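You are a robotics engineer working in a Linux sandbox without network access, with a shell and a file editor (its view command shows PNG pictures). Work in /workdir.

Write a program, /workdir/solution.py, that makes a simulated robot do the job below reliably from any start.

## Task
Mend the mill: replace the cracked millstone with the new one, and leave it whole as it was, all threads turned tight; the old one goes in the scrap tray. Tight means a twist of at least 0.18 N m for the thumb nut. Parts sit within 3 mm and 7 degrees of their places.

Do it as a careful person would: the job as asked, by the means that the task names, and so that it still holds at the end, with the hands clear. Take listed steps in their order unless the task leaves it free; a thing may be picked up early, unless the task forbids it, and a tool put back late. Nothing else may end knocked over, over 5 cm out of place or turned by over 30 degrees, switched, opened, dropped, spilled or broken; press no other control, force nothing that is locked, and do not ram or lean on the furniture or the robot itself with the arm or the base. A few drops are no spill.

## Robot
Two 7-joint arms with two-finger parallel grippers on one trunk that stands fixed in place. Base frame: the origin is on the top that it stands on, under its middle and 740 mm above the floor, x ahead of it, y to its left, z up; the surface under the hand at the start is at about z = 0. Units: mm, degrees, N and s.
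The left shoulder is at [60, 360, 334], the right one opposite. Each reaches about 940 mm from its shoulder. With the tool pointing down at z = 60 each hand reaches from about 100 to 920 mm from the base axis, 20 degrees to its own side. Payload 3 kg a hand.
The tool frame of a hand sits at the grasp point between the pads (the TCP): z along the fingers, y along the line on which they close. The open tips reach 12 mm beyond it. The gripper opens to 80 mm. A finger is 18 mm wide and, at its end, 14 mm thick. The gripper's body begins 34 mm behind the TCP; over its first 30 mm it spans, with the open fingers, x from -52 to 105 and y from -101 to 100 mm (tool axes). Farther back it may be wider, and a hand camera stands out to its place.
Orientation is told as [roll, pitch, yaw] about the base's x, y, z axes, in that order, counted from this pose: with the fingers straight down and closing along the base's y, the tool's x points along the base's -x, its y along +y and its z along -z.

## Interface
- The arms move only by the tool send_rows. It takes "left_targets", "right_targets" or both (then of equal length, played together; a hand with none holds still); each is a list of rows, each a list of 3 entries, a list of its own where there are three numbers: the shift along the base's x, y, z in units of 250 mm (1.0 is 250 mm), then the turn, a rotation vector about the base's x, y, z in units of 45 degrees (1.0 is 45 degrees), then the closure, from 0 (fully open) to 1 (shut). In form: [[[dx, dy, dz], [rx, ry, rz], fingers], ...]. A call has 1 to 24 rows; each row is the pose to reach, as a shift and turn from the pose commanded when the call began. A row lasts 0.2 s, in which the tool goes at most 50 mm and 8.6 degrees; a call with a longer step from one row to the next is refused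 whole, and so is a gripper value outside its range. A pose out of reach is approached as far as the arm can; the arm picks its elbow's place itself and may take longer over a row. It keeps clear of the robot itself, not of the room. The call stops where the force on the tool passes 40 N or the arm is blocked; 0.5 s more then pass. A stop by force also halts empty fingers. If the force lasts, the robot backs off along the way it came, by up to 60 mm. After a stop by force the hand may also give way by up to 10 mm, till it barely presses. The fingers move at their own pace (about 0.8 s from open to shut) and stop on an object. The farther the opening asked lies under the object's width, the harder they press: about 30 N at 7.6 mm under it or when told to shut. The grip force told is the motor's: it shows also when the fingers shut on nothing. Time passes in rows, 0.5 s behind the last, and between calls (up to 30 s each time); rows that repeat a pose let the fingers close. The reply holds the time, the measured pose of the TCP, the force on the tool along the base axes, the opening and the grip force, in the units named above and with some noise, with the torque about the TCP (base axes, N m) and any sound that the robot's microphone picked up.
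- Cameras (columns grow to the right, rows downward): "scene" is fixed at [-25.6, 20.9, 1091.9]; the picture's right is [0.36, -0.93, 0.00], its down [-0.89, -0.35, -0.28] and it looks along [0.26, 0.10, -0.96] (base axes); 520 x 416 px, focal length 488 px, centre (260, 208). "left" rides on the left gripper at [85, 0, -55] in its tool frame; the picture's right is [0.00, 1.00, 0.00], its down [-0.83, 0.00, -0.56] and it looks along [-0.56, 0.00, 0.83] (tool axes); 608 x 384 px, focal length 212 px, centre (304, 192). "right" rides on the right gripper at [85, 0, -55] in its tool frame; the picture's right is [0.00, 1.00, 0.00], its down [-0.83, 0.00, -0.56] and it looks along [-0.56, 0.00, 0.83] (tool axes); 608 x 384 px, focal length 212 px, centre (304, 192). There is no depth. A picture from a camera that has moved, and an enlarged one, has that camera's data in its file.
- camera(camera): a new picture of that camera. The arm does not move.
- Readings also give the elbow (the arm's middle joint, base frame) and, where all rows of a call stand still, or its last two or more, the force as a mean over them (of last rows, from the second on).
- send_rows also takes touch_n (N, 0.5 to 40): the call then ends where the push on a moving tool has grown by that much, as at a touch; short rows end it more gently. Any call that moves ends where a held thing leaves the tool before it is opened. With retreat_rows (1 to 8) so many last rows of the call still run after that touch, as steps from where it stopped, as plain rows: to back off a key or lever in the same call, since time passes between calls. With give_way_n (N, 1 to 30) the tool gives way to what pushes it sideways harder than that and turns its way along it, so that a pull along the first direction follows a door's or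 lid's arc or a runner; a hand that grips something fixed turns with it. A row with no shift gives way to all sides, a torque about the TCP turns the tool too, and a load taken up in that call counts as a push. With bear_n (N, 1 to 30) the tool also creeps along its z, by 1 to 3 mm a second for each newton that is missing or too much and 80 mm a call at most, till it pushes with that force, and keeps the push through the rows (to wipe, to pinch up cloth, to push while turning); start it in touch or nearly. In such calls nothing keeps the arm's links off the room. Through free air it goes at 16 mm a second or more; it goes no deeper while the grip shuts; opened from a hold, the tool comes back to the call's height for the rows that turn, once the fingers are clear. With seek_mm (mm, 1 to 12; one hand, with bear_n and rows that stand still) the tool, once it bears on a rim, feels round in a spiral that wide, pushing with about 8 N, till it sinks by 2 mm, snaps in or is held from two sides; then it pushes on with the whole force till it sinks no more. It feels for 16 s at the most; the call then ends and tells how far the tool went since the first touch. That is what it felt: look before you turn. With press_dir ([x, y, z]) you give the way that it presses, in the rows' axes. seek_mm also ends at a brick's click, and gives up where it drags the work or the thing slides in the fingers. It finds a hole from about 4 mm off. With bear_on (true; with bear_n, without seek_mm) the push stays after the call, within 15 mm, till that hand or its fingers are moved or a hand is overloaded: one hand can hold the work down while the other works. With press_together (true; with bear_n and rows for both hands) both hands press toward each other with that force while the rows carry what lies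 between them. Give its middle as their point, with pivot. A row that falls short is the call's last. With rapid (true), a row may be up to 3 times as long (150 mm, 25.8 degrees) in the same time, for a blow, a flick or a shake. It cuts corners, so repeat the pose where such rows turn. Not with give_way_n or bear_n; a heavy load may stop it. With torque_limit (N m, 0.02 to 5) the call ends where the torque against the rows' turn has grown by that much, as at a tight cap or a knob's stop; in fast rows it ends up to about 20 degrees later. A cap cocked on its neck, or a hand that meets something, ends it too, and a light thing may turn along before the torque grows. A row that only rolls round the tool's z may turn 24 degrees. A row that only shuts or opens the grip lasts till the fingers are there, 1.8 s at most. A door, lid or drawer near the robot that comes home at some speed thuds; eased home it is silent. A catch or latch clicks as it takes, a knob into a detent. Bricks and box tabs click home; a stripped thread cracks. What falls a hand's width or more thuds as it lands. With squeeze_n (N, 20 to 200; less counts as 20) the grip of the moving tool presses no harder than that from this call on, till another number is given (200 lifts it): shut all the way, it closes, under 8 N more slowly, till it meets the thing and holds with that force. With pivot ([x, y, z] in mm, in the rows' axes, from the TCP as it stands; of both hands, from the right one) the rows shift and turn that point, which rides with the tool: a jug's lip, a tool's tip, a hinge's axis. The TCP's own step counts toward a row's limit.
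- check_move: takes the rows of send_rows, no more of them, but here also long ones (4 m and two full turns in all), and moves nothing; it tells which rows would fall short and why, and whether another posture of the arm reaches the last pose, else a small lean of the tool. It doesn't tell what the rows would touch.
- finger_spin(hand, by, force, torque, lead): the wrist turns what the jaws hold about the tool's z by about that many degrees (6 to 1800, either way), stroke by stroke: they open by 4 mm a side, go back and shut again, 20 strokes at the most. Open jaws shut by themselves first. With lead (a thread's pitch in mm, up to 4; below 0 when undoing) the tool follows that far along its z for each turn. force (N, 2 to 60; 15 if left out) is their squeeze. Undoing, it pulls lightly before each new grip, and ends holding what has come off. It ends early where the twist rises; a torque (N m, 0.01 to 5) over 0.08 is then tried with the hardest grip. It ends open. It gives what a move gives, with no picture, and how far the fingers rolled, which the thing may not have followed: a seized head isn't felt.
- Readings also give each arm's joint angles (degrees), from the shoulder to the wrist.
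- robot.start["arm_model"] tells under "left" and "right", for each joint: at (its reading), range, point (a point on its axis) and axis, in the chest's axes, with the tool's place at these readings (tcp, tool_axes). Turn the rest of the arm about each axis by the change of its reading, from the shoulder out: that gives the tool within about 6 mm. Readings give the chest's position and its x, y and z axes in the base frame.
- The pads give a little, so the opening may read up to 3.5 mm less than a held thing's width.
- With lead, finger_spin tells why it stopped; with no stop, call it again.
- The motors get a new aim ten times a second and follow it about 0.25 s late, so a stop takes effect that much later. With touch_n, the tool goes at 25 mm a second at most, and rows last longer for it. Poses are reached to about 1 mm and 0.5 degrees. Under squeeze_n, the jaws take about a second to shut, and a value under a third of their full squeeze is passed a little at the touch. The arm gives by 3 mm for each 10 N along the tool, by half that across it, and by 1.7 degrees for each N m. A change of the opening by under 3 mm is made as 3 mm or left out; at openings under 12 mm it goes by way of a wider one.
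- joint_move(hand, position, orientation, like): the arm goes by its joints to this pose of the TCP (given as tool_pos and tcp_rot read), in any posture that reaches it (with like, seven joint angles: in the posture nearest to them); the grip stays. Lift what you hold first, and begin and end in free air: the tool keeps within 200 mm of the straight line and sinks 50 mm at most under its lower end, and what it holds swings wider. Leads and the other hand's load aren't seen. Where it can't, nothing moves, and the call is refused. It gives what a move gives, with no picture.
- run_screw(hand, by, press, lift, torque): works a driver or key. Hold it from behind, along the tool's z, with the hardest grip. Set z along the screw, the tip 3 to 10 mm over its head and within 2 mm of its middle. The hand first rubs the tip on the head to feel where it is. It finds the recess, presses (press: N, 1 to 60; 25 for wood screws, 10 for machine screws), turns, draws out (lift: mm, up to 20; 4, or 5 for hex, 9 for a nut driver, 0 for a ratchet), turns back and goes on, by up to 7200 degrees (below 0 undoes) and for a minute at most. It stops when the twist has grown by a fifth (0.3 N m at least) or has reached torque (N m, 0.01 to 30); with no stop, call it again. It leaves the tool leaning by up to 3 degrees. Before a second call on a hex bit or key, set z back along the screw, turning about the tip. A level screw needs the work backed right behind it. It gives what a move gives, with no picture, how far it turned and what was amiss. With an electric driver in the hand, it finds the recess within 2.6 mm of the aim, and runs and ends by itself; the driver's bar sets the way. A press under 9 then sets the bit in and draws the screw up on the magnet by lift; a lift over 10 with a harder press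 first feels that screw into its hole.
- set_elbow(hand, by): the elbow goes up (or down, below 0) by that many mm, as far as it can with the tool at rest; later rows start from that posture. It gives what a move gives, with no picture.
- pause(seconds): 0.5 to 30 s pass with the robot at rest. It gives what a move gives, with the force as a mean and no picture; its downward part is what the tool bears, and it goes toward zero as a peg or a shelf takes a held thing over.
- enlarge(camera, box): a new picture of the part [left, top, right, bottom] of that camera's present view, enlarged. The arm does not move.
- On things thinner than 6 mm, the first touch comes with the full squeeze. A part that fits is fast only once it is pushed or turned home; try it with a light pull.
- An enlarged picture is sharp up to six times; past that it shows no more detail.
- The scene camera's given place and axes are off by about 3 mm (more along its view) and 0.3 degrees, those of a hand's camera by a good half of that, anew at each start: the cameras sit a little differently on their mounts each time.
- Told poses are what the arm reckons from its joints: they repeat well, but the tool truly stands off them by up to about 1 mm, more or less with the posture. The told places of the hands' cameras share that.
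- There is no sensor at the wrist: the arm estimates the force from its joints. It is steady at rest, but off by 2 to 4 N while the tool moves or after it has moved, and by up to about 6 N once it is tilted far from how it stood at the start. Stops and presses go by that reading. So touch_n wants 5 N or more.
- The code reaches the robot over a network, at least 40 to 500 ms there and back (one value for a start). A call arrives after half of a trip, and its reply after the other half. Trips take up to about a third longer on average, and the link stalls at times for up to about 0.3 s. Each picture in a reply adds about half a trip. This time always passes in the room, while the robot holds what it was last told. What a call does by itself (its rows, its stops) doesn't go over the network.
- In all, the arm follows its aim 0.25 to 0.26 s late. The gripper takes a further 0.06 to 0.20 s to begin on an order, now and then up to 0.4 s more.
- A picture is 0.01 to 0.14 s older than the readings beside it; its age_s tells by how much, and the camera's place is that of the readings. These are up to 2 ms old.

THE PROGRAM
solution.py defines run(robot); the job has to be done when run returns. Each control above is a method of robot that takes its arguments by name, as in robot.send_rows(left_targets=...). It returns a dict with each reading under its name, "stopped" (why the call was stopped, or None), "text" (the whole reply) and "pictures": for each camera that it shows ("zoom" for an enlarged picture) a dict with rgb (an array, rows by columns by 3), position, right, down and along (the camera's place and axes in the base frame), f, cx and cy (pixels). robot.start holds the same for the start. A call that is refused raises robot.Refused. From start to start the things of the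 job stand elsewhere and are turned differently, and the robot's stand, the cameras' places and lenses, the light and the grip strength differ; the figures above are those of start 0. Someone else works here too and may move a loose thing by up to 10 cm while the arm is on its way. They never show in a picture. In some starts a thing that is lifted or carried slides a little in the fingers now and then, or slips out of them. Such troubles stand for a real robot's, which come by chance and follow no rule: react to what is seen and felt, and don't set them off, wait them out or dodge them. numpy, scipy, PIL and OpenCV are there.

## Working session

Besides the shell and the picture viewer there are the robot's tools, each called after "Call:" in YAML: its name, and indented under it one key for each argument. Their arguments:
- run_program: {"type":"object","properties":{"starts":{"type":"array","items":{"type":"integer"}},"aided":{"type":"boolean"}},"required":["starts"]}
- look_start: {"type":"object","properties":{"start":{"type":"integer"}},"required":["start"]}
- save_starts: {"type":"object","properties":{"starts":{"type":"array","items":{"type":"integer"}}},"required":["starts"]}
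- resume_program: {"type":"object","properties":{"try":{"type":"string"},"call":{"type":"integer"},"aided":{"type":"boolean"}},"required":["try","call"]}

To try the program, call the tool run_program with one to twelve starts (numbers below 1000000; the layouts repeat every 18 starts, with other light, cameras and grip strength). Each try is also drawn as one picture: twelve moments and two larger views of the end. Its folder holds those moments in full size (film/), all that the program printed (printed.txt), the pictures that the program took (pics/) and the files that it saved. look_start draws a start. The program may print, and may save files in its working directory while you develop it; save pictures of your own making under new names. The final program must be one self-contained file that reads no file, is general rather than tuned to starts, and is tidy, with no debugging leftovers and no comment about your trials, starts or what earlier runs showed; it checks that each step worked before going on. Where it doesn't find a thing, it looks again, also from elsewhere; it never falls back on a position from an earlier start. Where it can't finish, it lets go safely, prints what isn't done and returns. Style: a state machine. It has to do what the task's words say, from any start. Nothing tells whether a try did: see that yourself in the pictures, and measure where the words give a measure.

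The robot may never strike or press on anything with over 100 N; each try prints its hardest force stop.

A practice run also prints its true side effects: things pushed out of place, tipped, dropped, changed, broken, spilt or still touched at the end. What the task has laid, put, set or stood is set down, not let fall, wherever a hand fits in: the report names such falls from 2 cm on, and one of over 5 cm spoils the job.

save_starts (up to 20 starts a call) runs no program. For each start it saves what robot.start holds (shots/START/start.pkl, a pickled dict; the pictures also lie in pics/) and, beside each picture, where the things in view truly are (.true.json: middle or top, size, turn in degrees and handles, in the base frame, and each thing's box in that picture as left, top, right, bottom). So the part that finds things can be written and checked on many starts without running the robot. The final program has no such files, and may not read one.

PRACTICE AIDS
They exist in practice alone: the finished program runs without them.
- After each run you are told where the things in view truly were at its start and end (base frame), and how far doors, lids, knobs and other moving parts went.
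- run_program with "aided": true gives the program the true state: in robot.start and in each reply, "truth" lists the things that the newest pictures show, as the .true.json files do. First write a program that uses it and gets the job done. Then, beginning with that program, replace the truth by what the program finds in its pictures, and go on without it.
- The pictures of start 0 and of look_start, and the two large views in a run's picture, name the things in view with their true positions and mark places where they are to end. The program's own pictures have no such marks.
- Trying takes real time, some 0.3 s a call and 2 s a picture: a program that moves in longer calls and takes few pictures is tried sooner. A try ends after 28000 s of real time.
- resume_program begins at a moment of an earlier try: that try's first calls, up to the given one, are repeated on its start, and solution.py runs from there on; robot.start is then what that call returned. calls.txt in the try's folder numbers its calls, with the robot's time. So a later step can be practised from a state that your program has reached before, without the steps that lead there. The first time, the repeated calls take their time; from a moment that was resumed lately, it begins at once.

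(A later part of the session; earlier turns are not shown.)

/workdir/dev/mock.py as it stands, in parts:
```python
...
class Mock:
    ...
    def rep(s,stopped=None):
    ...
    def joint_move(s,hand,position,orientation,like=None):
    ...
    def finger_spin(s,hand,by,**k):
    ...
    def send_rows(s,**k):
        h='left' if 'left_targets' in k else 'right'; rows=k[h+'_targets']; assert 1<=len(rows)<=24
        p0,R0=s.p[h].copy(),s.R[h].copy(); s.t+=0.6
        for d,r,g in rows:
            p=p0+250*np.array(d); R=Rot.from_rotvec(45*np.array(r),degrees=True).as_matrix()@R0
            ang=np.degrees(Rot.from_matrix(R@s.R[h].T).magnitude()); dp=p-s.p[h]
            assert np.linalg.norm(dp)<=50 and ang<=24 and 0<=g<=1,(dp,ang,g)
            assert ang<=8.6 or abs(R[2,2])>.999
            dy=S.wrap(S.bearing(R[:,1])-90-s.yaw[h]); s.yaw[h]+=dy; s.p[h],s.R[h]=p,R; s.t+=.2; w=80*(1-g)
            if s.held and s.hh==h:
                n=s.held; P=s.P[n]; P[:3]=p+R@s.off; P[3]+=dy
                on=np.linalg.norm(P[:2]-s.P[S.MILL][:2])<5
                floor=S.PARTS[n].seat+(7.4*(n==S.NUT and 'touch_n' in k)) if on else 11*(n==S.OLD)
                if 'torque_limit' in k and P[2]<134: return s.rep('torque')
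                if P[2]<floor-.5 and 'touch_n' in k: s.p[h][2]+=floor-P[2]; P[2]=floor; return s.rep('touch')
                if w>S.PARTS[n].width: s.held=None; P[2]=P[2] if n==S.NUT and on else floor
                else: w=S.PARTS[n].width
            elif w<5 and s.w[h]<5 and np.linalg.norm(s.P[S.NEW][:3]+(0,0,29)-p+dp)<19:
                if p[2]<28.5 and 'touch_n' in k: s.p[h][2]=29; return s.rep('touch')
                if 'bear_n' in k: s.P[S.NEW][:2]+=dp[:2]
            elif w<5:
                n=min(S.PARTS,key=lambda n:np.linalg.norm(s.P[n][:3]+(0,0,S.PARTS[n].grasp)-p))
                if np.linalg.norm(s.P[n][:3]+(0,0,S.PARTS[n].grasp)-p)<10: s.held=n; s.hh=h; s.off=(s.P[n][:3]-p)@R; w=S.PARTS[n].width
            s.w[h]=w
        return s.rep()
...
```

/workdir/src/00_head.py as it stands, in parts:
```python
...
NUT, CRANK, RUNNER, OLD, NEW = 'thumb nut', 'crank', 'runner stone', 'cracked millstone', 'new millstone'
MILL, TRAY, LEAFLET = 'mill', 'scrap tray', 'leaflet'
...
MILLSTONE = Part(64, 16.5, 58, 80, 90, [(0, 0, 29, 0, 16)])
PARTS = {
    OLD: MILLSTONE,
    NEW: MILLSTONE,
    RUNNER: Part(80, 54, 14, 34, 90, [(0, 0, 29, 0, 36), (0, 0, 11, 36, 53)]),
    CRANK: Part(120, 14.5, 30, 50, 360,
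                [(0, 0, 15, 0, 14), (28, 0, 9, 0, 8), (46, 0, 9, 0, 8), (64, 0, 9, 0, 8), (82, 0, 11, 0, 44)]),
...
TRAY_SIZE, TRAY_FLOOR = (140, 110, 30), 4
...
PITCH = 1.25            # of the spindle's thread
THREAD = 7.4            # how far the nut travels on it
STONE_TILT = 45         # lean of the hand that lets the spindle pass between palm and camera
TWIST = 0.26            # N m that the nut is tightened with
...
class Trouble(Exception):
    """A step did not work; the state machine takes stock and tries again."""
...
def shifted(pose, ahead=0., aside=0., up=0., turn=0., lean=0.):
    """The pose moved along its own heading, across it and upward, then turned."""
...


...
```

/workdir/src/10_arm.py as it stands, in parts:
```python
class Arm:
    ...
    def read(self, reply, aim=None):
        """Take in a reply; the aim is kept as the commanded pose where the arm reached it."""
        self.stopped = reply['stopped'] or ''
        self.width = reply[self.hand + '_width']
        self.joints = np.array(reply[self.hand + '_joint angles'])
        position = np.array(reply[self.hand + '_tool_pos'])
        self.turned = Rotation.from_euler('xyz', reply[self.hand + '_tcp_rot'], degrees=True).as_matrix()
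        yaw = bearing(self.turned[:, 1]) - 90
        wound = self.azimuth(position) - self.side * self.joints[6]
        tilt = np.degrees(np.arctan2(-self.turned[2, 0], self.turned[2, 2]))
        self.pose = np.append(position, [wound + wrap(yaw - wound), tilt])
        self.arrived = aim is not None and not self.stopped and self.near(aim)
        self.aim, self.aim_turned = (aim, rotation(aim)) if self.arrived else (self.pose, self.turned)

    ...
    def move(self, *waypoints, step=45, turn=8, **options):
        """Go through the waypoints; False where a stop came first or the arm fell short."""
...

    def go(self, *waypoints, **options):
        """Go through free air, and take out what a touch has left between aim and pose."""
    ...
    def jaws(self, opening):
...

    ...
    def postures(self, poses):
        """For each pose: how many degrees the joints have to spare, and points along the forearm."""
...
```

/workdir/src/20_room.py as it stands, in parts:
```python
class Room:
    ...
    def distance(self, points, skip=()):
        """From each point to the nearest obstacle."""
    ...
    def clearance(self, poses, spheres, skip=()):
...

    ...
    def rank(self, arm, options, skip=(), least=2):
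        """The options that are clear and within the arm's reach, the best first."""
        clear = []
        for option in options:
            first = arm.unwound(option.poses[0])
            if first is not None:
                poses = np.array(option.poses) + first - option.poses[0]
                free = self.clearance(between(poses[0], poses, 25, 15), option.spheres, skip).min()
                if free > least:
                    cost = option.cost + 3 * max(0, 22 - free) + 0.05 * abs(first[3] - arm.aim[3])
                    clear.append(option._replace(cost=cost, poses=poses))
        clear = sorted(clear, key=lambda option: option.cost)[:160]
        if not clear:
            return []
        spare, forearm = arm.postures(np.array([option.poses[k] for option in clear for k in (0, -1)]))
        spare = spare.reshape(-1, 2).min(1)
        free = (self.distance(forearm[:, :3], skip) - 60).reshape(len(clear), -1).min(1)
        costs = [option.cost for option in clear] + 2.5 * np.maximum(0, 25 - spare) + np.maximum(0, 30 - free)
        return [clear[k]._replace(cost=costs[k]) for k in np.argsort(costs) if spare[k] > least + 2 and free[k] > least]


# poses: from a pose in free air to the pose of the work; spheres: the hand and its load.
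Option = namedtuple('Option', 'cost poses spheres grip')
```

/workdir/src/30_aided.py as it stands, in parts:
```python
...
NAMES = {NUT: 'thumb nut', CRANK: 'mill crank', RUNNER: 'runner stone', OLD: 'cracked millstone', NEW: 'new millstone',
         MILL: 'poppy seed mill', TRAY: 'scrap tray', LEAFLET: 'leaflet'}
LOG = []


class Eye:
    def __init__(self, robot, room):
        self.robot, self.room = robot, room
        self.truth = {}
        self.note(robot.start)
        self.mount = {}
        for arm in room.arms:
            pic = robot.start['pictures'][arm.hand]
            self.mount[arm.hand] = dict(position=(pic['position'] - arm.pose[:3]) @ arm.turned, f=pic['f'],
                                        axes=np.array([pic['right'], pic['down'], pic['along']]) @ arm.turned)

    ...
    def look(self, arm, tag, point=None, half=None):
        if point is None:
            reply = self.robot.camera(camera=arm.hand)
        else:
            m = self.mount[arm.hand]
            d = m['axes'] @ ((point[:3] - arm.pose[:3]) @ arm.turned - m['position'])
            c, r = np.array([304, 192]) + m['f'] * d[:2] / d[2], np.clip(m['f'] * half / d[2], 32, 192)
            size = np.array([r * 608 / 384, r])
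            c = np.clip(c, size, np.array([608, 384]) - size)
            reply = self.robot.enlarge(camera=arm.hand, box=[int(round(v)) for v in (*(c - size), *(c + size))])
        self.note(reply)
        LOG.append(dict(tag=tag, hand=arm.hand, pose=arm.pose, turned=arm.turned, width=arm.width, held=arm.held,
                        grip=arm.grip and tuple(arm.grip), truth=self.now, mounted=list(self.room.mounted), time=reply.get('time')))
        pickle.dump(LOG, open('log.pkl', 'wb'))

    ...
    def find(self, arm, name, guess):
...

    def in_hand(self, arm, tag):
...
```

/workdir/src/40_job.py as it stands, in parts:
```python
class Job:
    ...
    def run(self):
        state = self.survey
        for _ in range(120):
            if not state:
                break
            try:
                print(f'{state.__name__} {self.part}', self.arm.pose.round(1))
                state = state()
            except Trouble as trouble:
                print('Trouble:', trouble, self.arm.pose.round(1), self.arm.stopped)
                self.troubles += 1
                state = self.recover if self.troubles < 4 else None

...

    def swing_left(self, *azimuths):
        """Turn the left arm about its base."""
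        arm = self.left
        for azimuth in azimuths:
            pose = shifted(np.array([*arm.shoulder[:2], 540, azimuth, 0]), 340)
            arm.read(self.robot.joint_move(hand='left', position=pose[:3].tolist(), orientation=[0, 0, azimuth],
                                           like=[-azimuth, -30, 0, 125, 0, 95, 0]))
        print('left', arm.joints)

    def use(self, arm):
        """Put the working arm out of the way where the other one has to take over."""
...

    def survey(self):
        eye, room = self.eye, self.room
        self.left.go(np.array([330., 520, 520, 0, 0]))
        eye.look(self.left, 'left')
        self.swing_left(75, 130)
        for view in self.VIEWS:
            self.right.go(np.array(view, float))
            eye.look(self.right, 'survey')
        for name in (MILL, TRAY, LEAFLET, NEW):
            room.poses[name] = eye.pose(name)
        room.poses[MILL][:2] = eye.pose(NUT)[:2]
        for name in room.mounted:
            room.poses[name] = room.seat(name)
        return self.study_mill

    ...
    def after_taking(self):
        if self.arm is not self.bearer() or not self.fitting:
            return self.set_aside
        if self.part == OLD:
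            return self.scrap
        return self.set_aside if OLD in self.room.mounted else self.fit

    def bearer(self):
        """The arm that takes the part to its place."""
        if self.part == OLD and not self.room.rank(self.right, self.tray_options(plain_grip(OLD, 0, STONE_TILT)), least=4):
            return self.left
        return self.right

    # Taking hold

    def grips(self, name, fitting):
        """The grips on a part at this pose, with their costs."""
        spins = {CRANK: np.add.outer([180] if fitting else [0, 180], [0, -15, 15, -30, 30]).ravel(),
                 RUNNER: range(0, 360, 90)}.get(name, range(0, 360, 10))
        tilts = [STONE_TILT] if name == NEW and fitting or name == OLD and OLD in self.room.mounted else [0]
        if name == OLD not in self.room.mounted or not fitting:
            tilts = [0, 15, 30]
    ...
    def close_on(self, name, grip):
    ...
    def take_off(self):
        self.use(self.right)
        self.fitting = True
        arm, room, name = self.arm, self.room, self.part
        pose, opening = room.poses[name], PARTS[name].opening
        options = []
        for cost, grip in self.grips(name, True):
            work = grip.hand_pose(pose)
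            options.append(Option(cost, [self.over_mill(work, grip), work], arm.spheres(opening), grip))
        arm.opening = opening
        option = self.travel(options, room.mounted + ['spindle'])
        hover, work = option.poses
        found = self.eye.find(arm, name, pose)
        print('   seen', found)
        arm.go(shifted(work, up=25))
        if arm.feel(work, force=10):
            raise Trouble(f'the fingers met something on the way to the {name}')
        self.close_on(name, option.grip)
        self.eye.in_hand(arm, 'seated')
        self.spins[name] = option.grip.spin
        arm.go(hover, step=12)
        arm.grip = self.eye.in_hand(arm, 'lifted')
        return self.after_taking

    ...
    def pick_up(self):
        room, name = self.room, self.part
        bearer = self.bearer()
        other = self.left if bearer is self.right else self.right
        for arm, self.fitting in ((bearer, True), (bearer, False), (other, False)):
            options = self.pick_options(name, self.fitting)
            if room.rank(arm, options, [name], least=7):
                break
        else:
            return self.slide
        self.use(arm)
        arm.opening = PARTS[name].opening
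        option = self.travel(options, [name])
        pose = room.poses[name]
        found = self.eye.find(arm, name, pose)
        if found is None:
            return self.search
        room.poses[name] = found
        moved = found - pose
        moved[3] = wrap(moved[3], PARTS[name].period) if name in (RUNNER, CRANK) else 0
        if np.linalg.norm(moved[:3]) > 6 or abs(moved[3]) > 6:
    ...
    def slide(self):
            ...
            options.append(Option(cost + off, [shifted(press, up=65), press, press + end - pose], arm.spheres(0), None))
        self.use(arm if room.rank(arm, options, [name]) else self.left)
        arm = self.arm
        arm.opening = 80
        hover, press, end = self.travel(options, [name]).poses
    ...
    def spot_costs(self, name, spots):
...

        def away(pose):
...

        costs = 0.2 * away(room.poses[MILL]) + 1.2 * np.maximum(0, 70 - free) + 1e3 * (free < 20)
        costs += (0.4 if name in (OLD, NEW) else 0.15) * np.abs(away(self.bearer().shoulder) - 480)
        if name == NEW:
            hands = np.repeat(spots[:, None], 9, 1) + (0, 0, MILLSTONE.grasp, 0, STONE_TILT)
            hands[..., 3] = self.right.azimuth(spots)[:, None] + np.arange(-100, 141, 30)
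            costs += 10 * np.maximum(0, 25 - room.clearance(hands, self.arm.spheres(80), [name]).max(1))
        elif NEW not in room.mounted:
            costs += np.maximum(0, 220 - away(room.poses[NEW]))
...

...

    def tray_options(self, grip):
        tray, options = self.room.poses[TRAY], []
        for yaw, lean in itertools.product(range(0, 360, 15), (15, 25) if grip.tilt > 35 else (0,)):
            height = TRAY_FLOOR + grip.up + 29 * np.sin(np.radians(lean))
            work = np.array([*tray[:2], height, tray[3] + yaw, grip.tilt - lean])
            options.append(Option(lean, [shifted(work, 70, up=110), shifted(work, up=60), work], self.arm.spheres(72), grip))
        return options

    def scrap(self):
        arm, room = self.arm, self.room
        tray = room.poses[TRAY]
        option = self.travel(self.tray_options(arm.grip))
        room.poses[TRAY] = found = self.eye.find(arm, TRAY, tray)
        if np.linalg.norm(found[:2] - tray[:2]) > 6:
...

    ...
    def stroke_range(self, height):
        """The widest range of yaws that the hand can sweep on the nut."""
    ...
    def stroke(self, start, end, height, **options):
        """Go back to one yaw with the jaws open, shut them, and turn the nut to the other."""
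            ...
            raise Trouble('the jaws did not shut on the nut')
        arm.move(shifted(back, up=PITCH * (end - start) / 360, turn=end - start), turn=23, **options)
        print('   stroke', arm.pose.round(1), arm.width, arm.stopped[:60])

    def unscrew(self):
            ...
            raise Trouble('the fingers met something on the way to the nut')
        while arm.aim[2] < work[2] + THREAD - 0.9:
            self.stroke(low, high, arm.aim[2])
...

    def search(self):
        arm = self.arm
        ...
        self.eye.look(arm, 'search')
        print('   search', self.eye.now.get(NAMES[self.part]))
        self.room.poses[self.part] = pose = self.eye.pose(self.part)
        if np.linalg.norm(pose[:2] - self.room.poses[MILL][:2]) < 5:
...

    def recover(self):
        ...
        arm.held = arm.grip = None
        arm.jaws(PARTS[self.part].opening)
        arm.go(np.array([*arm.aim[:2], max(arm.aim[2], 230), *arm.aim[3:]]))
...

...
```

```bash
cd /workdir && python - <<'E'
import re
p='src/40_job.py'; s=open(p).read()
def sub(a,b,cnt=1):
    global s
    assert a in s, a
    s=s.replace(a,b,cnt)
# left arm: only parked
i=s.index('    def swing_left'); j=s.index('    def survey')
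s=s[:i]+'''    def park_left(self):
        """Swing the left arm round its base, where it leaves the whole table to the right one."""
        for azimuth, radius, height, like in ((75, 340, 540, [-30, 0, 125, 0, 95, 0]), (135, 340, 540, [-30, 0, 125, 0, 95, 0]),
                                              (135, 480, 370, [5, 0, 120, 0, 62, 0])):
            pose = shifted(np.array([*self.left.shoulder[:2], height, azimuth, 0]), radius)
            self.left.read(self.robot.joint_move(hand='left', position=pose[:3].tolist(), orientation=[0, 0, azimuth],
                                                 like=[-azimuth, *like]))

'''+s[j:]
sub("self.swing_left(75, 130)","self.park_left()")
sub("if self.arm is not self.bearer() or not self.fitting:","if not self.fitting:")
i=s.index('    def bearer'); j=s.index('    # Taking hold')
s=s[:i]+s[j:]
s=s.replace("        self.use(self.right)\n","")
sub('''        room, name = self.room, self.part
        bearer = self.bearer()
        other = self.left if bearer is self.right else self.right
        for arm, self.fitting in ((bearer, True), (bearer, False), (other, False)):
''','''        arm, room, name = self.arm, self.room, self.part
        for self.fitting in (True, False):
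''')
sub("        self.use(arm)\n","")
sub("""        self.use(arm if room.rank(arm, options, [name]) else self.left)
        arm = self.arm
""","")
sub("away(self.bearer().shoulder)","away(self.arm.shoulder)")
sub('''            hands = np.repeat(spots[:, None], 9, 1) + (0, 0, MILLSTONE.grasp, 0, STONE_TILT)
            hands[..., 3] = self.right.azimuth(spots)[:, None] + np.arange(-100, 141, 30)
            costs += 10 * np.maximum(0, 25 - room.clearance(hands, self.arm.spheres(80), [name]).max(1))
''','''            places, index = np.unique(spots[:, :2], axis=0, return_inverse=True)
            hands = np.array([(*xy, MILLSTONE.grasp, self.arm.azimuth(xy) + turn, STONE_TILT)
                              for xy in places for turn in range(-100, 171, 30)])
            ease = np.minimum(room.clearance(hands, self.arm.spheres(80), [name]), room.ease(self.arm, hands, [name]))
            costs += 10 * np.maximum(0, 25 - ease.reshape(len(places), -1).max(1))[index]
''')
i=s.index('    def tray_options'); j=s.index('    def scrap')
s=s[:i]+'''    def tray_options(self, grip):
        """A stone that is held aslant may be leant to clear the rim; its low edge then touches first."""
        tray, options = self.room.poses[TRAY], []
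        spheres = self.arm.spheres(72)
        for yaw, lean, off in itertools.product(range(0, 360, 15), (15, 25, 7) if grip.tilt > 35 else (0,),
                                                ((0, 0), (22, 0), (-22, 0), (0, 12), (0, -12))):
            height = TRAY_FLOOR + grip.up + 29 * np.sin(np.radians(lean))
            work = np.array([*shifted(tray, *off)[:2], height, tray[3] + yaw, grip.tilt - lean])
            cost = abs(lean - 15) + 0.5 * np.hypot(*off)
            options.append(Option(cost, [shifted(work, 70, up=110), shifted(work, up=60), work], spheres, grip))
        return options

'''+s[j:]
i=s.index("        while arm.aim[2] < work[2] + THREAD - 0.9:"); j=s.index("    def search")
s=s[:i]+'''        height, turned = work[2], 0
        while turned < 360 * (THREAD / PITCH + 4):
            self.stroke(low, high, height)
            turned += high - low
            height = work[2] + min(THREAD, PITCH * turned / 360)
            if height > work[2] + THREAD - 0.3 and self.comes_off():
                break
        else:
            raise Trouble('the nut does not come off')
        self.close_on(NUT, grip)
        arm.go(np.array([*arm.aim[:2], hover[2], arm.aim[3], 0]), step=12)
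        arm.grip = self.eye.in_hand(arm, 'lifted')
        return self.after_taking

    def comes_off(self):
        """Pull lightly on the nut: on its thread it holds the hand back."""
        arm = self.arm
        aim, before = arm.aim, arm.pose[2]
        arm.move(shifted(aim, up=3), step=1)
        print('   pull', round(arm.pose[2] - before, 1), arm.force)
        if arm.pose[2] - before > 2:
            return True
        arm.move(aim)
        return False

    def screw_on(self):
        arm, room = self.arm, self.room
        seated = PARTS[NUT].seat + PARTS[NUT].grasp
        low, high = self.stroke_range(arm.aim[2])
        print('   range', low, high)
        start, height = np.clip(arm.aim[3], low + 20, high), arm.pose[2]
        turned = 0
        while turned + start - low < 360 * (THREAD / PITCH - 0.2):
            self.stroke(start, low, height, torque_limit=0.3)
            turned += start - low
            start, height = high, seated + THREAD - PITCH * turned / 360
            if arm.stopped:
                break
        arm.held = arm.grip = None
        return self.tighten

    def tighten(self):
        arm, room = self.arm, self.room
        arm.jaws(41)
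        self.eye.find(arm, NUT, room.poses[NUT])
        arm.go(np.array([*arm.aim[:3], arm.azimuth(arm.aim) + 100, 0]), turn=23)
        felt = 0
        for _ in range(8):
            arm.read(self.robot.finger_spin(hand=arm.hand, by=360, torque=TWIST, lead=PITCH, force=30))
            print('   spin', arm.pose.round(1), arm.width, arm.stopped[:80], self.robot_text)
            arm.opening = arm.width
            felt += 'torque' in arm.stopped
            if felt == 2:
                break
        self.tight = felt == 2
        arm.jaws(50)
        self.eye.find(arm, NUT, room.poses[NUT])
        arm.go(np.array([*arm.aim[:2], 215, arm.aim[3], 0]))
        print('   sits', self.eye.find(arm, NUT, room.poses[NUT]), self.eye.pose(CRANK))
        return self.finish

'''.replace(', self.robot_text',', arm.text')+s[j:]
sub('''        arm.move(shifted(back, up=PITCH * (end - start) / 360, turn=end - start), turn=23, **options)''',
'''        rise = PITCH * (end - start) / 360 - 0.8 * (end < start)
        arm.move(shifted(back, up=rise, turn=end - start), turn=23, **options)''')
sub('''        pose = room.poses[name]
        found = self.eye.find(arm, name, pose)
        if found is None:
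            return self.search
        room.poses[name] = found
        moved''','''        pose = room.poses[name]
        self.eye.look(arm, 'wide ' + name)
        found = self.eye.find(arm, name, pose)
        if found is None:
            return self.search
        room.poses[name] = found
        moved''')
sub("arm.jaws(PARTS[self.part].opening)","arm.jaws(PARTS[self.part].opening if self.part else 80)")
sub("self.eye.now.get(NAMES[self.part]))\n        arm.held","self.eye.now.get(NAMES.get(self.part)))\n        arm.held")
sub("self.troubles < 4","self.troubles < 7")
open(p,'w').write(s)

p='src/20_room.py'; s=open(p).read()
i=s.index("        spare, forearm = arm.postures"); j=s.index("# poses: from")
s=s[:i]+'''        ease = self.ease(arm, np.array([option.poses[k] for option in clear for k in (0, -1)]), skip).reshape(-1, 2).min(1)
        costs = [option.cost for option in clear] + 2.5 * np.maximum(0, 25 - ease)
        return [clear[k]._replace(cost=costs[k]) for k in np.argsort(costs) if ease[k] > least - 2]

    def ease(self, arm, poses, skip=()):
        """For each pose, the lesser of the degrees that the joints and the mm that the forearm have to spare."""
        spare, forearm = arm.postures(poses)
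        return np.minimum(spare, self.distance(forearm[:, :3], skip).min(1) - 62)


'''+s[j:]
s=s.replace("[:160]","[:240]")
open(p,'w').write(s)

p='src/10_arm.py'; s=open(p).read()
s=s.replace("        self.width = reply[self.hand + '_width']\n","        self.width = reply[self.hand + '_width']\n        self.force, self.text = reply.get(self.hand + '_contact_force'), reply.get('text', '')[-330:]\n")
open(p,'w').write(s)
p='src/30_aided.py'; s=open(p).read()
s=s.replace("LOG = []\n","""LOG = []
import builtins, os
np.set_printoptions(precision=1, suppress=True, linewidth=200)


def print(*a):
    with open('log.txt', 'a') as f:
        builtins.print(*a, file=f)
    if os.getcwd() == '/tmp' or str(a[0]).startswith('Trouble'):
        builtins.print(*a)
""")
s=s.replace("""        pickle.dump(LOG""","""        for t in self.now.values():
            c, old = t.get('centre'), self.last.get(t['name'])
            if c and old and not (arm.held and NAMES[arm.held] == t['name']) and t['name'] not in self.carried and np.abs(np.subtract(c, old)).max() > 3:
                print('   ! shifted', t['name'], old, '->', c, t['yaw'], t['tilt'])
            if c:
                self.last[t['name']] = c
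                self.carried.discard(t['name'])
        if arm.held:
            self.carried.add(NAMES[arm.held])
        pickle.dump(LOG""")
s=s.replace("        self.truth = {}\n","        self.truth, self.last, self.carried = {}, {}, set()\n")
open(p,'w').write(s)
p='dev/mock.py'; s=open(p).read()
s=s.replace("if 'torque_limit' in k and P[2]<134: return s.rep('torque')","if 'torque_limit' in k and P[2]<130: return s.rep('torque')")
open(p,'w').write(s)
E
./build.sh 00_head.py 10_arm.py 20_room.py 30_aided.py 40_job.py && for n in 11 15 8 13; do timeout 60 python dev/mock.py $n | grep -v "^   " | cut -c1-90 | awk '{printf "%s | ", $0} END {print ""}' ; done
```

```text
===== 11 | survey None [ 339.4 -359.5  376.9    0.2    0.1] | study_mill None [340.   60.  430.   -0.2  -5.1] | decide None [219.   -7.  215.  165.6  -0.1] | unscrew thumb nut [219.   -7.  215.  165.6  -0.1] | after_taking thumb nut [219.   -7.  200.  250.6  -0.1] | set_aside thumb nut [219.   -7.  200.  250.6  -0.1] | decide thumb nut [401.7 -88.3  86.   65.8   0. ] | take_off crank [401.7 -88.3  86.   65.8   0. ] | after_taking crank [219.  -7. 200.  45.   0.] | set_aside crank [219.  -7. 200.  45.   0.] | decide crank [ 453.6 -177.5   79.5   35.8   -0. ] | take_off runner stone [ 453.6 -177.5   79.5   35.8   -0. ] | after_taking runner stone [219.  -7. 222.  45.  -0.] | set_aside runner stone [219.  -7. 222.  45.  -0.] | decide runner stone [364.  244.1 119.   35.8  -0. ] | take_off cracked millstone [364.  244.1 119.   35.8  -0. ] | after_taking cracked millstone [221.3  -5.4 200.   35.   45. ] | scrap cracked millstone [221.3  -5.4 200.   35.   45. ] | decide cracked millstone [ 129.4 -213.7  104.    -3.    38. ] | pick_up new millstone [ 129.4 -213.7  104.    -3.    38. ] | after_taking new millstone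 [184.4 105.8  81.5  82.   45. ] | fit new millstone [184.4 105.8  81.5  82.   45. ] | decide new millstone [220.6  -4.7 200.   55.   45. ] | pick_up runner stone [220.6  -4.7 200.   55.   45. ] | after_taking runner stone [364.  244.1 119.   35.8  -0. ] | fit runner stone [364.  244.1 119.   35.8  -0. ] | decide runner stone [219.  -7. 222.  45.  -0.] | pick_up crank [219.  -7. 222.  45.  -0.] | after_taking crank [ 453.6 -177.5   79.5   35.8   -0. ] | fit crank [ 453.6 -177.5   79.5   35.8   -0. ] | decide crank [219.  -7. 200.  45.  -0.] | pick_up thumb nut [219.  -7. 200.  45.  -0.] | after_taking thumb nut [401.7 -88.4  86.   50.   -0. ] | fit thumb nut [401.7 -88.4  86.   50.   -0. ] | screw_on thumb nut [219.   -7.  162.4  50.   -0. ] | tighten thumb nut [219.   -7.  155.8  13.8   0. ] | finish thumb nut [219.   -7.  215.  165.8  -0. ] | DONE 11 288 214 3.0 | 
===== 15 | survey None [558.1 -41.9 358.4   0.   -0. ] | study_mill None [340.  60. 430.   0.  -5.] | decide None [310.  150.  215.  163.9  -0. ] | unscrew thumb nut [310.  150.  215.  163.9  -0. ] | after_taking thumb nut [310.  150.  200.  248.9  -0. ] | set_aside thumb nut [310.  150.  200.  248.9  -0. ] | decide thumb nut [395.    2.8  86.  153.9  -0. ] | take_off crank [395.    2.8  86.  153.9  -0. ] | after_taking crank [310. 150. 200.  90.  -0.] | set_aside crank [310. 150. 200.  90.  -0.] | decide crank [465.3  80.9  79.5 123.9  -0. ] | take_off runner stone [465.3  80.9  79.5 123.9  -0. ] | after_taking runner stone [310. 150. 222.  90.  -0.] | set_aside runner stone [310. 150. 222.  90.  -0.] | decide runner stone [ 455.  -101.1  119.    93.9   -0. ] | take_off cracked millstone [ 455.  -101.1  119.    93.9   -0. ] | after_taking cracked millstone [309.5 152.8 200.  100.   45. ] | scrap cracked millstone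 [309.5 152.8 200.  100.   45. ] | decide cracked millstone [194. -96. 108. 113.  30.] | pick_up new millstone [194. -96. 108. 113.  30.] | slide new millstone [194. -96. 108. 113.  30.] | pick_up new millstone [118.4 104.4  94.  137.6  -0. ] | after_taking new millstone [120.6 106.3  81.5  40.   45. ] | fit new millstone [120.6 106.3  81.5  40.   45. ] | decide new millstone [308.2 152.2 200.  130.   45. ] | pick_up runner stone [308.2 152.2 200.  130.   45. ] | after_taking runner stone [ 455.  -101.1  119.    93.9   -0. ] | fit runner stone [ 455.  -101.1  119.    93.9   -0. ] | decide runner stone [310. 150. 222.  90.  -0.] | pick_up crank [310. 150. 222.  90.  -0.] | after_taking crank [465.3  80.9  79.5 123.9  -0. ] | fit crank [465.3  80.9  79.5 123.9  -0. ] | decide crank [310. 150. 200.  90.  -0.] | pick_up thumb nut [310. 150. 200.  90.  -0.] | after_taking thumb nut [395.    2.8  86.   95.   -0. ] | fit thumb nut [395.    2.8  86.   95.   -0. ] | screw_on thumb nut [310.  150.  162.4  95.   -0. ] | tighten thumb nut [310.  150.  155.7  33.5  -0. ] | finish thumb nut [310.  150.  215.  163.9  -0. ] | DONE 15 294 222 3.9 | 
===== 8 | survey None [483.6  34.3 369.7   0.1  -0.1] | study_mill None [340.   60.  430.   -0.1  -4.9] | decide None [260.  200.  215.  170.2   0.1] | unscrew thumb nut [260.  200.  215.  170.2   0.1] | after_taking thumb nut [260.  200.  200.  255.2   0.1] | set_aside thumb nut [260.  200.  200.  255.2   0.1] | decide thumb nut [373.8  73.7  86.  160.3  -0. ] | take_off crank [373.8  73.7  86.  160.3  -0. ] | after_taking crank [260. 200. 200.  90.  -0.] | set_aside crank [260. 200. 200.  90.  -0.] | decide crank [426.3 164.7  79.5 130.3  -0. ] | take_off runner stone [426.3 164.7  79.5 130.3  -0. ] | after_taking runner stone [260. 200. 222.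  90.  -0.] | set_aside runner stone [260. 200. 222.  90.  -0.] | decide runner stone [415.3 269.1 119.  100.3  -0. ] | take_off cracked millstone [415.3 269.1 119.  100.3  -0. ] | after_taking cracked millstone [260.  202.8 200.   90.   45. ] | scrap cracked millstone [260.  202.8 200.   90.   45. ] | decide cracked millstone [353.  -88.  112.8  43.   20. ] | pick_up new millstone [353.  -88.  112.8  43.   20. ] | slide new millstone [353.  -88.  112.8  43.   20. ] | pick_up new millstone [119.5  63.9  94.  163.9  -0. ] | after_taking new millstone [137.5  63.   81.5 -44.   45. ] | fit new millstone [137.5  63.   81.5 -44.   45. ] | decide new millstone [262.8 199.5 200.  -10.   45. ] | pick_up runner stone [262.8 199.5 200.  -10.   45. ] | after_taking runner stone [415.3 269.1 119.  100.3  -0. ] | fit runner stone [415.3 269.1 119.  100.3  -0. ] | decide runner stone [260. 200. 222.  90.  -0.] | pick_up crank [260. 200. 222.  90.  -0.] | after_taking crank [426.3 164.7  79.5 130.3  -0. ] | fit crank [426.3 164.7  79.5 130.3  -0. ] | decide crank [260. 200. 200.  90.  -0.] | pick_up thumb nut [260. 200. 200.  90.  -0.] | after_taking thumb nut [373.8  73.7  86.   95.   -0. ] | fit thumb nut [373.8  73.7  86.   95.   -0. ] | screw_on thumb nut [260.  200.  162.4  95.   -0. ] | tighten thumb nut [260.  200.  155.8  40.    0. ] | finish thumb nut [260.  200.  215.  170.3  -0. ] | DONE 8 299 223 4.0 | 
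===== 13 | survey None [ 516.1 -183.7  442.5    0.     0. ] | study_mill None [340.  60. 430.   0.  -5.] | decide None [255.   28.  215.  163.3  -0. ] | unscrew thumb nut [255.   28.  215.  163.3  -0. ] | after_taking thumb nut [255.   28.  200.  248.3  -0. ] | set_aside thumb nut [255.   28.  200.  248.3  -0. ] | decide thumb nut [489.6 198.5  86.  183.3  -0. ] | take_off crank [489.6 198.5  86.  183.3  -0. ] | after_taking crank [255.  28. 200.  45.  -0.] | set_aside crank [255.  28. 200.  45.  -0.] | decide crank [ 307.5 -133.7   79.5   63.3   -0. ] | take_off runner stone [ 307.5 -133.7   79.5   63.3   -0. ] | after_taking runner stone [255.  28. 222.  45.  -0.] | set_aside runner stone [255.  28. 222.  45.  -0.] | decide runner stone [118.1  57.1 119.   63.3  -0. ] | take_off cracked millstone [118.1  57.1 119.   63.3  -0. ] | after_taking cracked millstone [256.2  30.6 200.   65.   45. ] | scrap cracked millstone [256.2  30.6 200.   65.   45. ] | decide cracked millstone [101. -99. 108.  13.  30.] | pick_up new millstone [101. -99. 108.  13.  30.] | after_taking new millstone [281.7 191.7  81.5  14.   45. ] | fit new millstone [281.7 191.7  81.5  14.   45. ] | decide new millstone [257.6  29.2 200.   25.   45. ] | pick_up runner stone [257.6  29.2 200.   25.   45. ] | after_taking runner stone [118.1  57.1 119.   63.3  -0. ] | fit runner stone [118.1  57.1 119.   63.3  -0. ] | decide runner stone [255.  28. 222.  45.  -0.] | pick_up crank [255.  28. 222.  45.  -0.] | after_taking crank [ 307.5 -133.7   79.5   63.3   -0. ] | fit crank [ 307.5 -133.7   79.5   63.3   -0. ] | decide crank [255.  28. 200.  45.  -0.] | pick_up thumb nut [255.  28. 200.  45.  -0.] | after_taking thumb nut [489.6 198.5  86.   50.   -0. ] | fit thumb nut [489.6 198.5  86.   50.   -0. ] | screw_on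 thumb nut [255.   28.  162.4  50.   -0. ] | tighten thumb nut [255.   28.  155.8  11.4  -0. ] | finish thumb nut [255.   28.  215.  163.3  -0. ] | DONE 13 282 213 3.1 | 
```

Call:
run_program:
  starts: [18,20,22,23,24,25,26,27,29,31,33,35]
  aided: true

```text
start 18: the program ran to its end; ended at 390 s after 254 calls; force stops 0; side effects: none; picture: runs/017_start18/film.png
truly, at the start (base frame, mm): new millstone middle [283.0, 387.0, 8.0], turned 24.0 degrees; runner stone middle [360.0, 100.0, 107.0], turned -90.0 degrees; mill crank middle [360.0, 61.0, 142.0], turned -90.0 degrees; thumb nut middle [360.0, 100.0, 145.0], turned -90.0 degrees; cracked millstone middle [360.0, 100.0, 72.0], turned -90.0 degrees; scrap tray top [243.0, -90.0, 4.0], turned -70.0 degrees; leaflet middle [600.0, 467.0, 133.0], turned -86.0 degrees
truly, at the end (base frame, mm): new millstone middle [360.0, 100.0, 72.0], turned 0.0 degrees; runner stone middle [359.0, 100.0, 106.0], turned -90.0 degrees; mill crank middle [359.0, 61.0, 142.0], turned -91.0 degrees; thumb nut middle [360.0, 100.0, 145.0], turned -94.0 degrees; cracked millstone middle [242.0, -90.0, 12.0], turned -48.0 degrees; scrap tray top [243.0, -90.0, 4.0], turned -70.0 degrees; poppy seed mill middle [348.0, 100.0, 75.0], turned -90.0 degrees; scrap tray middle [243.0, -90.0, 15.0], turned -70.0 degrees
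Trouble: the new millstone does not go home [361.6  98.1  84.9 -56.7  44.7] stopped in row 2 (right hand): it sank and bears again, or is held from two sides; the commanded pose is now the measured one

start 20: the program ran to its end; ended at 383 s after 263 calls; force stops 0; side effects: none; picture: runs/017_start20/film.png
truly, at the start (base frame, mm): new millstone middle [349.0, 362.0, 8.0], turned -109.0 degrees; runner stone middle [310.0, 150.0, 107.0], turned -90.0 degrees; mill crank middle [310.0, 111.0, 142.0], turned -90.0 degrees; thumb nut middle [310.0, 150.0, 145.0], turned -90.0 degrees; scrap tray top [156.0, -96.0, 4.0], turned -104.0 degrees; leaflet middle [576.0, 378.0, 133.0], turned -79.0 degrees
truly, at the end (base frame, mm): new millstone middle [310.0, 150.0, 72.0], turned -89.0 degrees; runner stone middle [310.0, 150.0, 106.0], turned -90.0 degrees; mill crank middle [309.0, 111.0, 142.0], turned -91.0 degrees; thumb nut middle [310.0, 150.0, 145.0], turned 155.0 degrees; cracked millstone middle [157.0, -96.0, 12.0], turned -74.0 degrees; scrap tray top [156.0, -96.0, 4.0], turned -104.0 degrees; poppy seed mill middle [298.0, 150.0, 75.0], turned -90.0 degrees; leaflet middle [576.0, 378.0, 133.0], turned -79.0 degrees; scrap tray middle [156.0, -96.0, 15.0], turned -104.0 degrees
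Trouble: the cracked millstone slipped out of the fingers [310.  152.3 156.   90.1  44.9] stopped in row 7 (right hand): the held thing left the tool; the commanded pose is now the measured one

start 22: the program ran to its end; ended at 376 s after 247 calls; force stops 0; side effects: none; picture: runs/017_start22/film.png
truly, at the start (base frame, mm): new millstone middle [289.0, 137.0, 8.0], turned -145.0 degrees; runner stone middle [360.0, 0.0, 107.0], turned -90.0 degrees; mill crank middle [360.0, -39.0, 142.0], turned -90.0 degrees; thumb nut middle [360.0, 0.0, 145.0], turned -90.0 degrees; scrap tray top [437.0, -177.0, 4.0], turned -108.0 degrees; leaflet middle [492.0, 354.0, 133.0], turned -78.0 degrees
truly, at the end (base frame, mm): new millstone middle [360.0, 0.0, 72.0], turned 180.0 degrees; runner stone middle [360.0, 0.0, 106.0], turned -90.0 degrees; mill crank middle [360.0, -38.0, 142.0], turned -90.0 degrees; thumb nut middle [360.0, 0.0, 145.0], turned -73.0 degrees; cracked millstone middle [435.0, -177.0, 12.0], turned -158.0 degrees; scrap tray top [437.0, -177.0, 4.0], turned -108.0 degrees; poppy seed mill middle [348.0, 0.0, 75.0], turned -90.0 degrees; scrap tray middle [437.0, -177.0, 15.0], turned -108.0 degrees

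start 23: the program ran to its end; ended at 403 s after 244 calls; force stops 0; side effects: none; picture: runs/017_start23/film.png
truly, at the start (base frame, mm): new millstone middle [291.0, 219.0, 8.0], turned -81.0 degrees; runner stone middle [360.0, 0.0, 107.0], turned -90.0 degrees; mill crank middle [360.0, -39.0, 142.0], turned -90.0 degrees; thumb nut middle [360.0, 0.0, 145.0], turned -90.0 degrees; cracked millstone middle [360.0, 0.0, 72.0], turned -90.0 degrees; scrap tray top [374.0, -234.0, 4.0], turned -72.0 degrees; leaflet middle [570.0, 282.0, 133.0], turned -93.0 degrees; poppy seed mill middle [348.0, 0.0, 75.0], turned -90.0 degrees
truly, at the end (base frame, mm): new millstone middle [360.0, 0.0, 72.0], turned 0.0 degrees; runner stone middle [360.0, 0.0, 106.0], turned -90.0 degrees; mill crank middle [360.0, -38.0, 142.0], turned -91.0 degrees; thumb nut middle [360.0, 0.0, 145.0], turned -72.0 degrees; cracked millstone middle [370.0, -236.0, 12.0], turned -137.0 degrees; scrap tray top [374.0, -234.0, 4.0], turned -72.0 degrees; poppy seed mill middle [348.0, 0.0, 75.0], turned -90.0 degrees; scrap tray middle [374.0, -234.0, 15.0], turned -72.0 degrees; leaflet middle [570.0, 282.0, 133.0], turned -93.0 degrees

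start 24: the program ran to its end; ended at 244 s after 187 calls; force stops 0; side effects: none; picture: runs/017_start24/film.png
truly, at the start (base frame, mm): new millstone middle [285.0, 279.0, 8.0], turned -176.0 degrees; runner stone middle [210.0, 200.0, 107.0], turned -90.0 degrees; mill crank middle [210.0, 161.0, 142.0], turned -90.0 degrees; thumb nut middle [210.0, 200.0, 145.0], turned -90.0 degrees; cracked millstone middle [210.0, 200.0, 72.0], turned -90.0 degrees; scrap tray top [272.0, -111.0, 4.0], turned -104.0 degrees; leaflet middle [498.0, 404.0, 133.0], turned -92.0 degrees
truly, at the end (base frame, mm): new millstone middle [503.0, 70.0, 8.0], turned -16.0 degrees; runner stone middle [158.0, 38.0, 27.0], turned -75.0 degrees; mill crank middle [406.0, 28.0, 22.0], turned -75.0 degrees; thumb nut middle [294.0, 52.0, 11.0], turned -110.0 degrees; cracked millstone middle [273.0, -112.0, 12.0], turned -133.0 degrees; scrap tray top [272.0, -111.0, 4.0], turned -104.0 degrees; leaflet middle [498.0, 404.0, 133.0], turned -92.0 degrees; scrap tray middle [272.0, -111.0, 15.0], turned -104.0 degrees; poppy seed mill middle [198.0, 200.0, 75.0], turned -90.0 degrees
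Trouble: the right hand did not get through: stopped in row 7 (right hand): the arm was blocked (hand on something outside); the commanded pose is now the measured one [499.   73.  334.3  48.3  40.5] stopped in row 7 (right hand): the arm was blocked (hand on something outside); the commanded pose is now the measured one
Trouble: there is no clear way to the next step [499.   73.  334.3  48.3  40.6] 
Trouble: there is no clear way to the next step [499.   73.  334.3  48.3  40.6] 
Trouble: there is no clear way to the next step [499.   73.  334.3  48.3  40.6] 
Trouble: there is no clear way to the next step [499.   73.  334.3  48.3  40.6] 
Trouble: there is no clear way to the next step [499.   73.  334.3  48.3  40.6] 
Trouble: there is no clear way to the next step [499.   73.  334.3  48.3  40.6]

start 25: the program ran to its end; ended at 403 s after 243 calls; force stops 0; side effects: none; picture: runs/017_start25/film.png
truly, at the start (base frame, mm): new millstone middle [381.0, 185.0, 8.0], turned -22.0 degrees; runner stone middle [310.0, 50.0, 107.0], turned -90.0 degrees; mill crank middle [310.0, 11.0, 142.0], turned -90.0 degrees; thumb nut middle [310.0, 50.0, 145.0], turned -90.0 degrees; cracked millstone middle [310.0, 50.0, 72.0], turned -90.0 degrees; leaflet middle [574.0, 289.0, 133.0], turned -93.0 degrees
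truly, at the end (base frame, mm): new millstone middle [310.0, 50.0, 72.0], turned 0.0 degrees; runner stone middle [310.0, 50.0, 106.0], turned -90.0 degrees; mill crank middle [310.0, 11.0, 142.0], turned -90.0 degrees; thumb nut middle [310.0, 50.0, 145.0], turned -101.0 degrees; cracked millstone middle [267.0, -128.0, 12.0], turned 169.0 degrees; scrap tray top [268.0, -128.0, 4.0], turned -116.0 degrees; poppy seed mill middle [298.0, 50.0, 75.0], turned -90.0 degrees; scrap tray middle [268.0, -128.0, 15.0], turned -116.0 degrees; leaflet middle [574.0, 289.0, 133.0], turned -93.0 degrees

start 26: the program ran to its end; ended at 196 s after 159 calls; force stops 0; side effects: none; picture: runs/017_start26/film.png
truly, at the start (base frame, mm): new millstone middle [158.0, 193.0, 8.0], turned 56.0 degrees; runner stone middle [260.0, 200.0, 107.0], turned -90.0 degrees; mill crank middle [260.0, 161.0, 142.0], turned -90.0 degrees; thumb nut middle [260.0, 200.0, 145.0], turned -90.0 degrees; cracked millstone middle [260.0, 200.0, 72.0], turned -90.0 degrees; scrap tray top [353.0, -88.0, 4.0], turned -77.0 degrees; leaflet middle [471.0, 583.0, 133.0], turned -95.0 degrees; scrap tray middle [353.0, -88.0, 15.0], turned -77.0 degrees
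truly, at the end (base frame, mm): new millstone middle [119.0, 247.0, 8.0], turned 82.0 degrees; runner stone middle [415.0, 269.0, 27.0], turned -80.0 degrees; mill crank middle [451.0, 136.0, 22.0], turned -50.0 degrees; thumb nut middle [373.0, 73.0, 11.0], turned -104.0 degrees; cracked millstone middle [354.0, -85.0, 12.0], turned -142.0 degrees; scrap tray top [353.0, -88.0, 4.0], turned -77.0 degrees; poppy seed mill middle [248.0, 200.0, 75.0], turned -90.0 degrees; scrap tray middle [353.0, -88.0, 15.0], turned -77.0 degrees
Trouble: the fingertips did not come to rest on the new millstone [142.1 191.6  21.3 164.1   0.1] 
Trouble: there is no clear way to the next step [142.4 191.  229.6 164.1   0.2] 
Trouble: there is no clear way to the next step [142.  191.8 229.8 164.1   0.2] 
Trouble: there is no clear way to the next step [142.  191.8 229.8 164.1   0.2] 
Trouble: there is no clear way to the next step [142.  191.8 229.8 164.1   0.2] 
Trouble: there is no clear way to the next step [142.  191.8 229.8 164.1   0.2] 
Trouble: there is no clear way to the next step [142.  191.8 229.8 164.1   0.2]

start 27: the program ran to its end; ended at 227 s after 148 calls; force stops 2, the hardest at 40 N; side effects: none; picture: runs/017_start27/film.png
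truly, at the start (base frame, mm): new millstone middle [279.0, 247.0, 8.0], turned 121.0 degrees; runner stone middle [360.0, 0.0, 107.0], turned -90.0 degrees; mill crank middle [360.0, -39.0, 142.0], turned -90.0 degrees; thumb nut middle [360.0, 0.0, 145.0], turned -90.0 degrees; cracked millstone middle [360.0, 0.0, 72.0], turned -90.0 degrees; scrap tray top [358.0, -335.0, 4.0], turned -118.0 degrees; leaflet middle [547.0, 363.0, 133.0], turned -108.0 degrees
truly, at the end (base frame, mm): new millstone middle [279.0, 247.0, 8.0], turned 121.0 degrees; runner stone middle [360.0, 1.0, 107.0], turned -90.0 degrees; mill crank middle [360.0, -43.0, 140.0], turned -91.0 degrees; thumb nut middle [475.0, -126.0, 11.0], turned -78.0 degrees; cracked millstone middle [360.0, 0.0, 72.0], turned -90.0 degrees; poppy seed mill middle [348.0, 0.0, 75.0], turned -90.0 degrees; leaflet middle [547.0, 363.0, 133.0], turned -108.0 degrees
Trouble: the crank slipped out of the fingers [360.6  -0.1 180.2  89.8   0.1] stopped in row 5 (right hand): the held thing left the tool; the commanded pose is now the measured one
Trouble: the fingers met something on the way to the crank [361.2  -4.2 127.   89.   -0.1] stopped in row 5 (right hand): the force on the tool changed by as much as was asked; the commanded pose now lies on the row's line, as far along as the tool got
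Trouble: the fingers met something on the way to the crank [361.   -4.9 127.3  88.9   0.3] stopped in row 5 (right hand): the force on the tool passed its limit at 40 N (the readings are from after the stop); the commanded pose is now the measured one
Trouble: the fingers met something on the way to the crank [361.1  -3.4 127.   89.    0.1] stopped in row 5 (right hand): the force on the tool changed by as much as was asked; the commanded pose now lies on the row's line, as far along as the tool got
Trouble: the fingers met something on the way to the crank [360.6  -4.2 127.2  88.9   0. ] stopped in row 5 (right hand): the force on the tool changed by as much as was asked; the commanded pose now lies on the row's line, as far along as the tool got
Trouble: the fingers met something on the way to the crank [360.4  -4.  127.2  89.1  -0.1] stopped in row 5 (right hand): the force on the tool changed by as much as was asked; the commanded pose now lies on the row's line, as far along as the tool got
Trouble: the fingers met something on the way to the crank [361.2  -4.6 126.9  88.8   0.1] stopped in row 5 (right hand): the force on the tool passed its limit at 40 N (the readings are from after the stop); the commanded pose is now the measured one

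start 29: the program ran to its end; ended at 185 s after 136 calls; force stops 0; side effects: cracked bed stone is still touched; picture: runs/017_start29/film.png
truly, at the start (base frame, mm): new millstone middle [184.0, 103.0, 8.0], turned -18.0 degrees; runner stone middle [219.0, -7.0, 107.0], turned -135.0 degrees; mill crank middle [192.0, -35.0, 142.0], turned -135.0 degrees; thumb nut middle [219.0, -7.0, 145.0], turned -135.0 degrees; cracked millstone middle [219.0, -7.0, 72.0], turned -135.0 degrees; leaflet middle [605.0, 151.0, 133.0], turned -136.0 degrees
truly, at the end (base frame, mm): new millstone middle [184.0, 103.0, 8.0], turned -18.0 degrees; runner stone middle [364.0, 244.0, 27.0], turned -144.0 degrees; mill crank middle [423.0, -201.0, 22.0], turned -145.0 degrees; cracked millstone middle [220.0, -6.0, 222.0], turned -135.0 degrees; scrap tray top [118.0, -210.0, 4.0], turned -108.0 degrees; poppy seed mill middle [211.0, 2.0, 75.0], turned -135.0 degrees; scrap tray middle [118.0, -210.0, 15.0], turned -108.0 degrees; leaflet middle [605.0, 151.0, 133.0], turned -136.0 degrees
Trouble: there is no clear way to the next step [221.7  -5.  200.5  35.1  44.9] 
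Trouble: there is no clear way to the next step [222.2  -5.1 229.9  35.1  44.9] 
Trouble: there is no clear way to the next step [221.7  -4.9 230.6  35.1  44.9] 
Trouble: there is no clear way to the next step [221.6  -4.9 230.6  35.1  44.9] 
Trouble: there is no clear way to the next step [221.6  -4.9 230.6  35.1  44.9] 
Trouble: there is no clear way to the next step [221.6  -4.9 230.6  35.1  44.9] 
Trouble: there is no clear way to the next step [221.6  -4.9 230.6  35.1  44.9]

start 31: the program ran to its end; ended at 405 s after 273 calls; force stops 0; side effects: none; picture: runs/017_start31/film.png
truly, at the start (base frame, mm): new millstone middle [279.0, 191.0, 8.0], turned -56.0 degrees; runner stone middle [255.0, 28.0, 107.0], turned -135.0 degrees; mill crank middle [227.0, 1.0, 142.0], turned -135.0 degrees; thumb nut middle [255.0, 28.0, 145.0], turned -135.0 degrees; cracked millstone middle [255.0, 28.0, 72.0], turned -135.0 degrees; scrap tray top [101.0, -99.0, 4.0], turned -107.0 degrees; leaflet middle [596.0, 25.0, 133.0], turned -149.0 degrees
truly, at the end (base frame, mm): new millstone middle [255.0, 28.0, 72.0], turned -45.0 degrees; runner stone middle [255.0, 28.0, 107.0], turned -135.0 degrees; mill crank middle [227.0, 0.0, 140.0], turned -135.0 degrees; thumb nut middle [22.0, 97.0, 15.0], turned -159.0 degrees; cracked millstone middle [99.0, -102.0, 12.0], turned 84.0 degrees; scrap tray top [101.0, -99.0, 4.0], turned -107.0 degrees; leaflet middle [596.0, 25.0, 133.0], turned -149.0 degrees; poppy seed mill middle [246.0, 37.0, 75.0], turned -135.0 degrees
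Trouble: the thumb nut slipped out of the fingers [459.6 177.3 199.9  50.   -0.3] stopped in row 4 (right hand): the held thing left the tool; the commanded pose is now the measured one
Trouble: the jaws shut to 22 mm and not on the thumb nut [ 52.7 111.9  19.3  22.   29.9] 
Trouble: the jaws shut to 22 mm and not on the thumb nut [ 51.3 111.4  20.1  21.9  29.8] 
Trouble: the jaws shut to 22 mm and not on the thumb nut [ 56.5 114.5  16.5  32.1  29.8] 
Trouble: the jaws shut to 22 mm and not on the thumb nut [ 44.4 105.6  15.1  21.8  29.9] 
Trouble: there is no clear way to the next step [370.1  59.7 429.8  -0.   33.9] 
Trouble: there is no clear way to the next step [369.6  59.9 429.9   0.1  33.8]

start 33: the program ran to its end; ended at 392 s after 267 calls; force stops 0; side effects: none; picture: runs/017_start33/film.png
truly, at the start (base frame, mm): new millstone middle [218.0, 188.0, 8.0], turned -91.0 degrees; runner stone middle [310.0, 150.0, 107.0], turned -90.0 degrees; mill crank middle [310.0, 111.0, 142.0], turned -90.0 degrees; thumb nut middle [310.0, 150.0, 145.0], turned -90.0 degrees; cracked millstone middle [310.0, 150.0, 72.0], turned -90.0 degrees; leaflet middle [440.0, 484.0, 133.0], turned -105.0 degrees
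truly, at the end (base frame, mm): new millstone middle [310.0, 150.0, 72.0], turned 179.0 degrees; runner stone middle [310.0, 150.0, 106.0], turned -90.0 degrees; mill crank middle [310.0, 111.0, 142.0], turned -91.0 degrees; thumb nut middle [310.0, 150.0, 145.0], turned -126.0 degrees; cracked millstone middle [194.0, -97.0, 12.0], turned -78.0 degrees; scrap tray top [194.0, -96.0, 4.0], turned -127.0 degrees; poppy seed mill middle [298.0, 150.0, 75.0], turned -90.0 degrees; scrap tray middle [194.0, -96.0, 15.0], turned -127.0 degrees; leaflet middle [440.0, 484.0, 133.0], turned -105.0 degrees

start 35: the program ran to its end; ended at 414 s after 268 calls; force stops 0; side effects: none; picture: runs/017_start35/film.png
truly, at the start (base frame, mm): new millstone middle [259.0, 240.0, 8.0], turned 120.0 degrees; runner stone middle [360.0, 100.0, 107.0], turned -90.0 degrees; mill crank middle [360.0, 61.0, 142.0], turned -90.0 degrees; thumb nut middle [360.0, 100.0, 145.0], turned -90.0 degrees; cracked millstone middle [360.0, 100.0, 72.0], turned -90.0 degrees; scrap tray top [259.0, -133.0, 4.0], turned -104.0 degrees; leaflet middle [509.0, 436.0, 133.0], turned -82.0 degrees; poppy seed mill middle [348.0, 100.0, 75.0], turned -90.0 degrees
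truly, at the end (base frame, mm): new millstone middle [360.0, 100.0, 72.0], turned 90.0 degrees; runner stone middle [360.0, 100.0, 106.0], turned -90.0 degrees; mill crank middle [360.0, 61.0, 142.0], turned -91.0 degrees; thumb nut middle [360.0, 100.0, 145.0], turned 159.0 degrees; cracked millstone middle [258.0, -133.0, 12.0], turned -164.0 degrees; scrap tray top [259.0, -133.0, 4.0], turned -104.0 degrees; poppy seed mill middle [348.0, 100.0, 75.0], turned -90.0 degrees; scrap tray middle [259.0, -133.0, 15.0], turned -104.0 degrees; leaflet middle [509.0, 436.0, 133.0], turned -82.0 degrees
Trouble: the runner stone does not go home [359.3  99.6 139.7  89.6  -0.3] stopped in row 2 (right hand): it sank and bears again, or is held from two sides; the commanded pose is now the measured one
```

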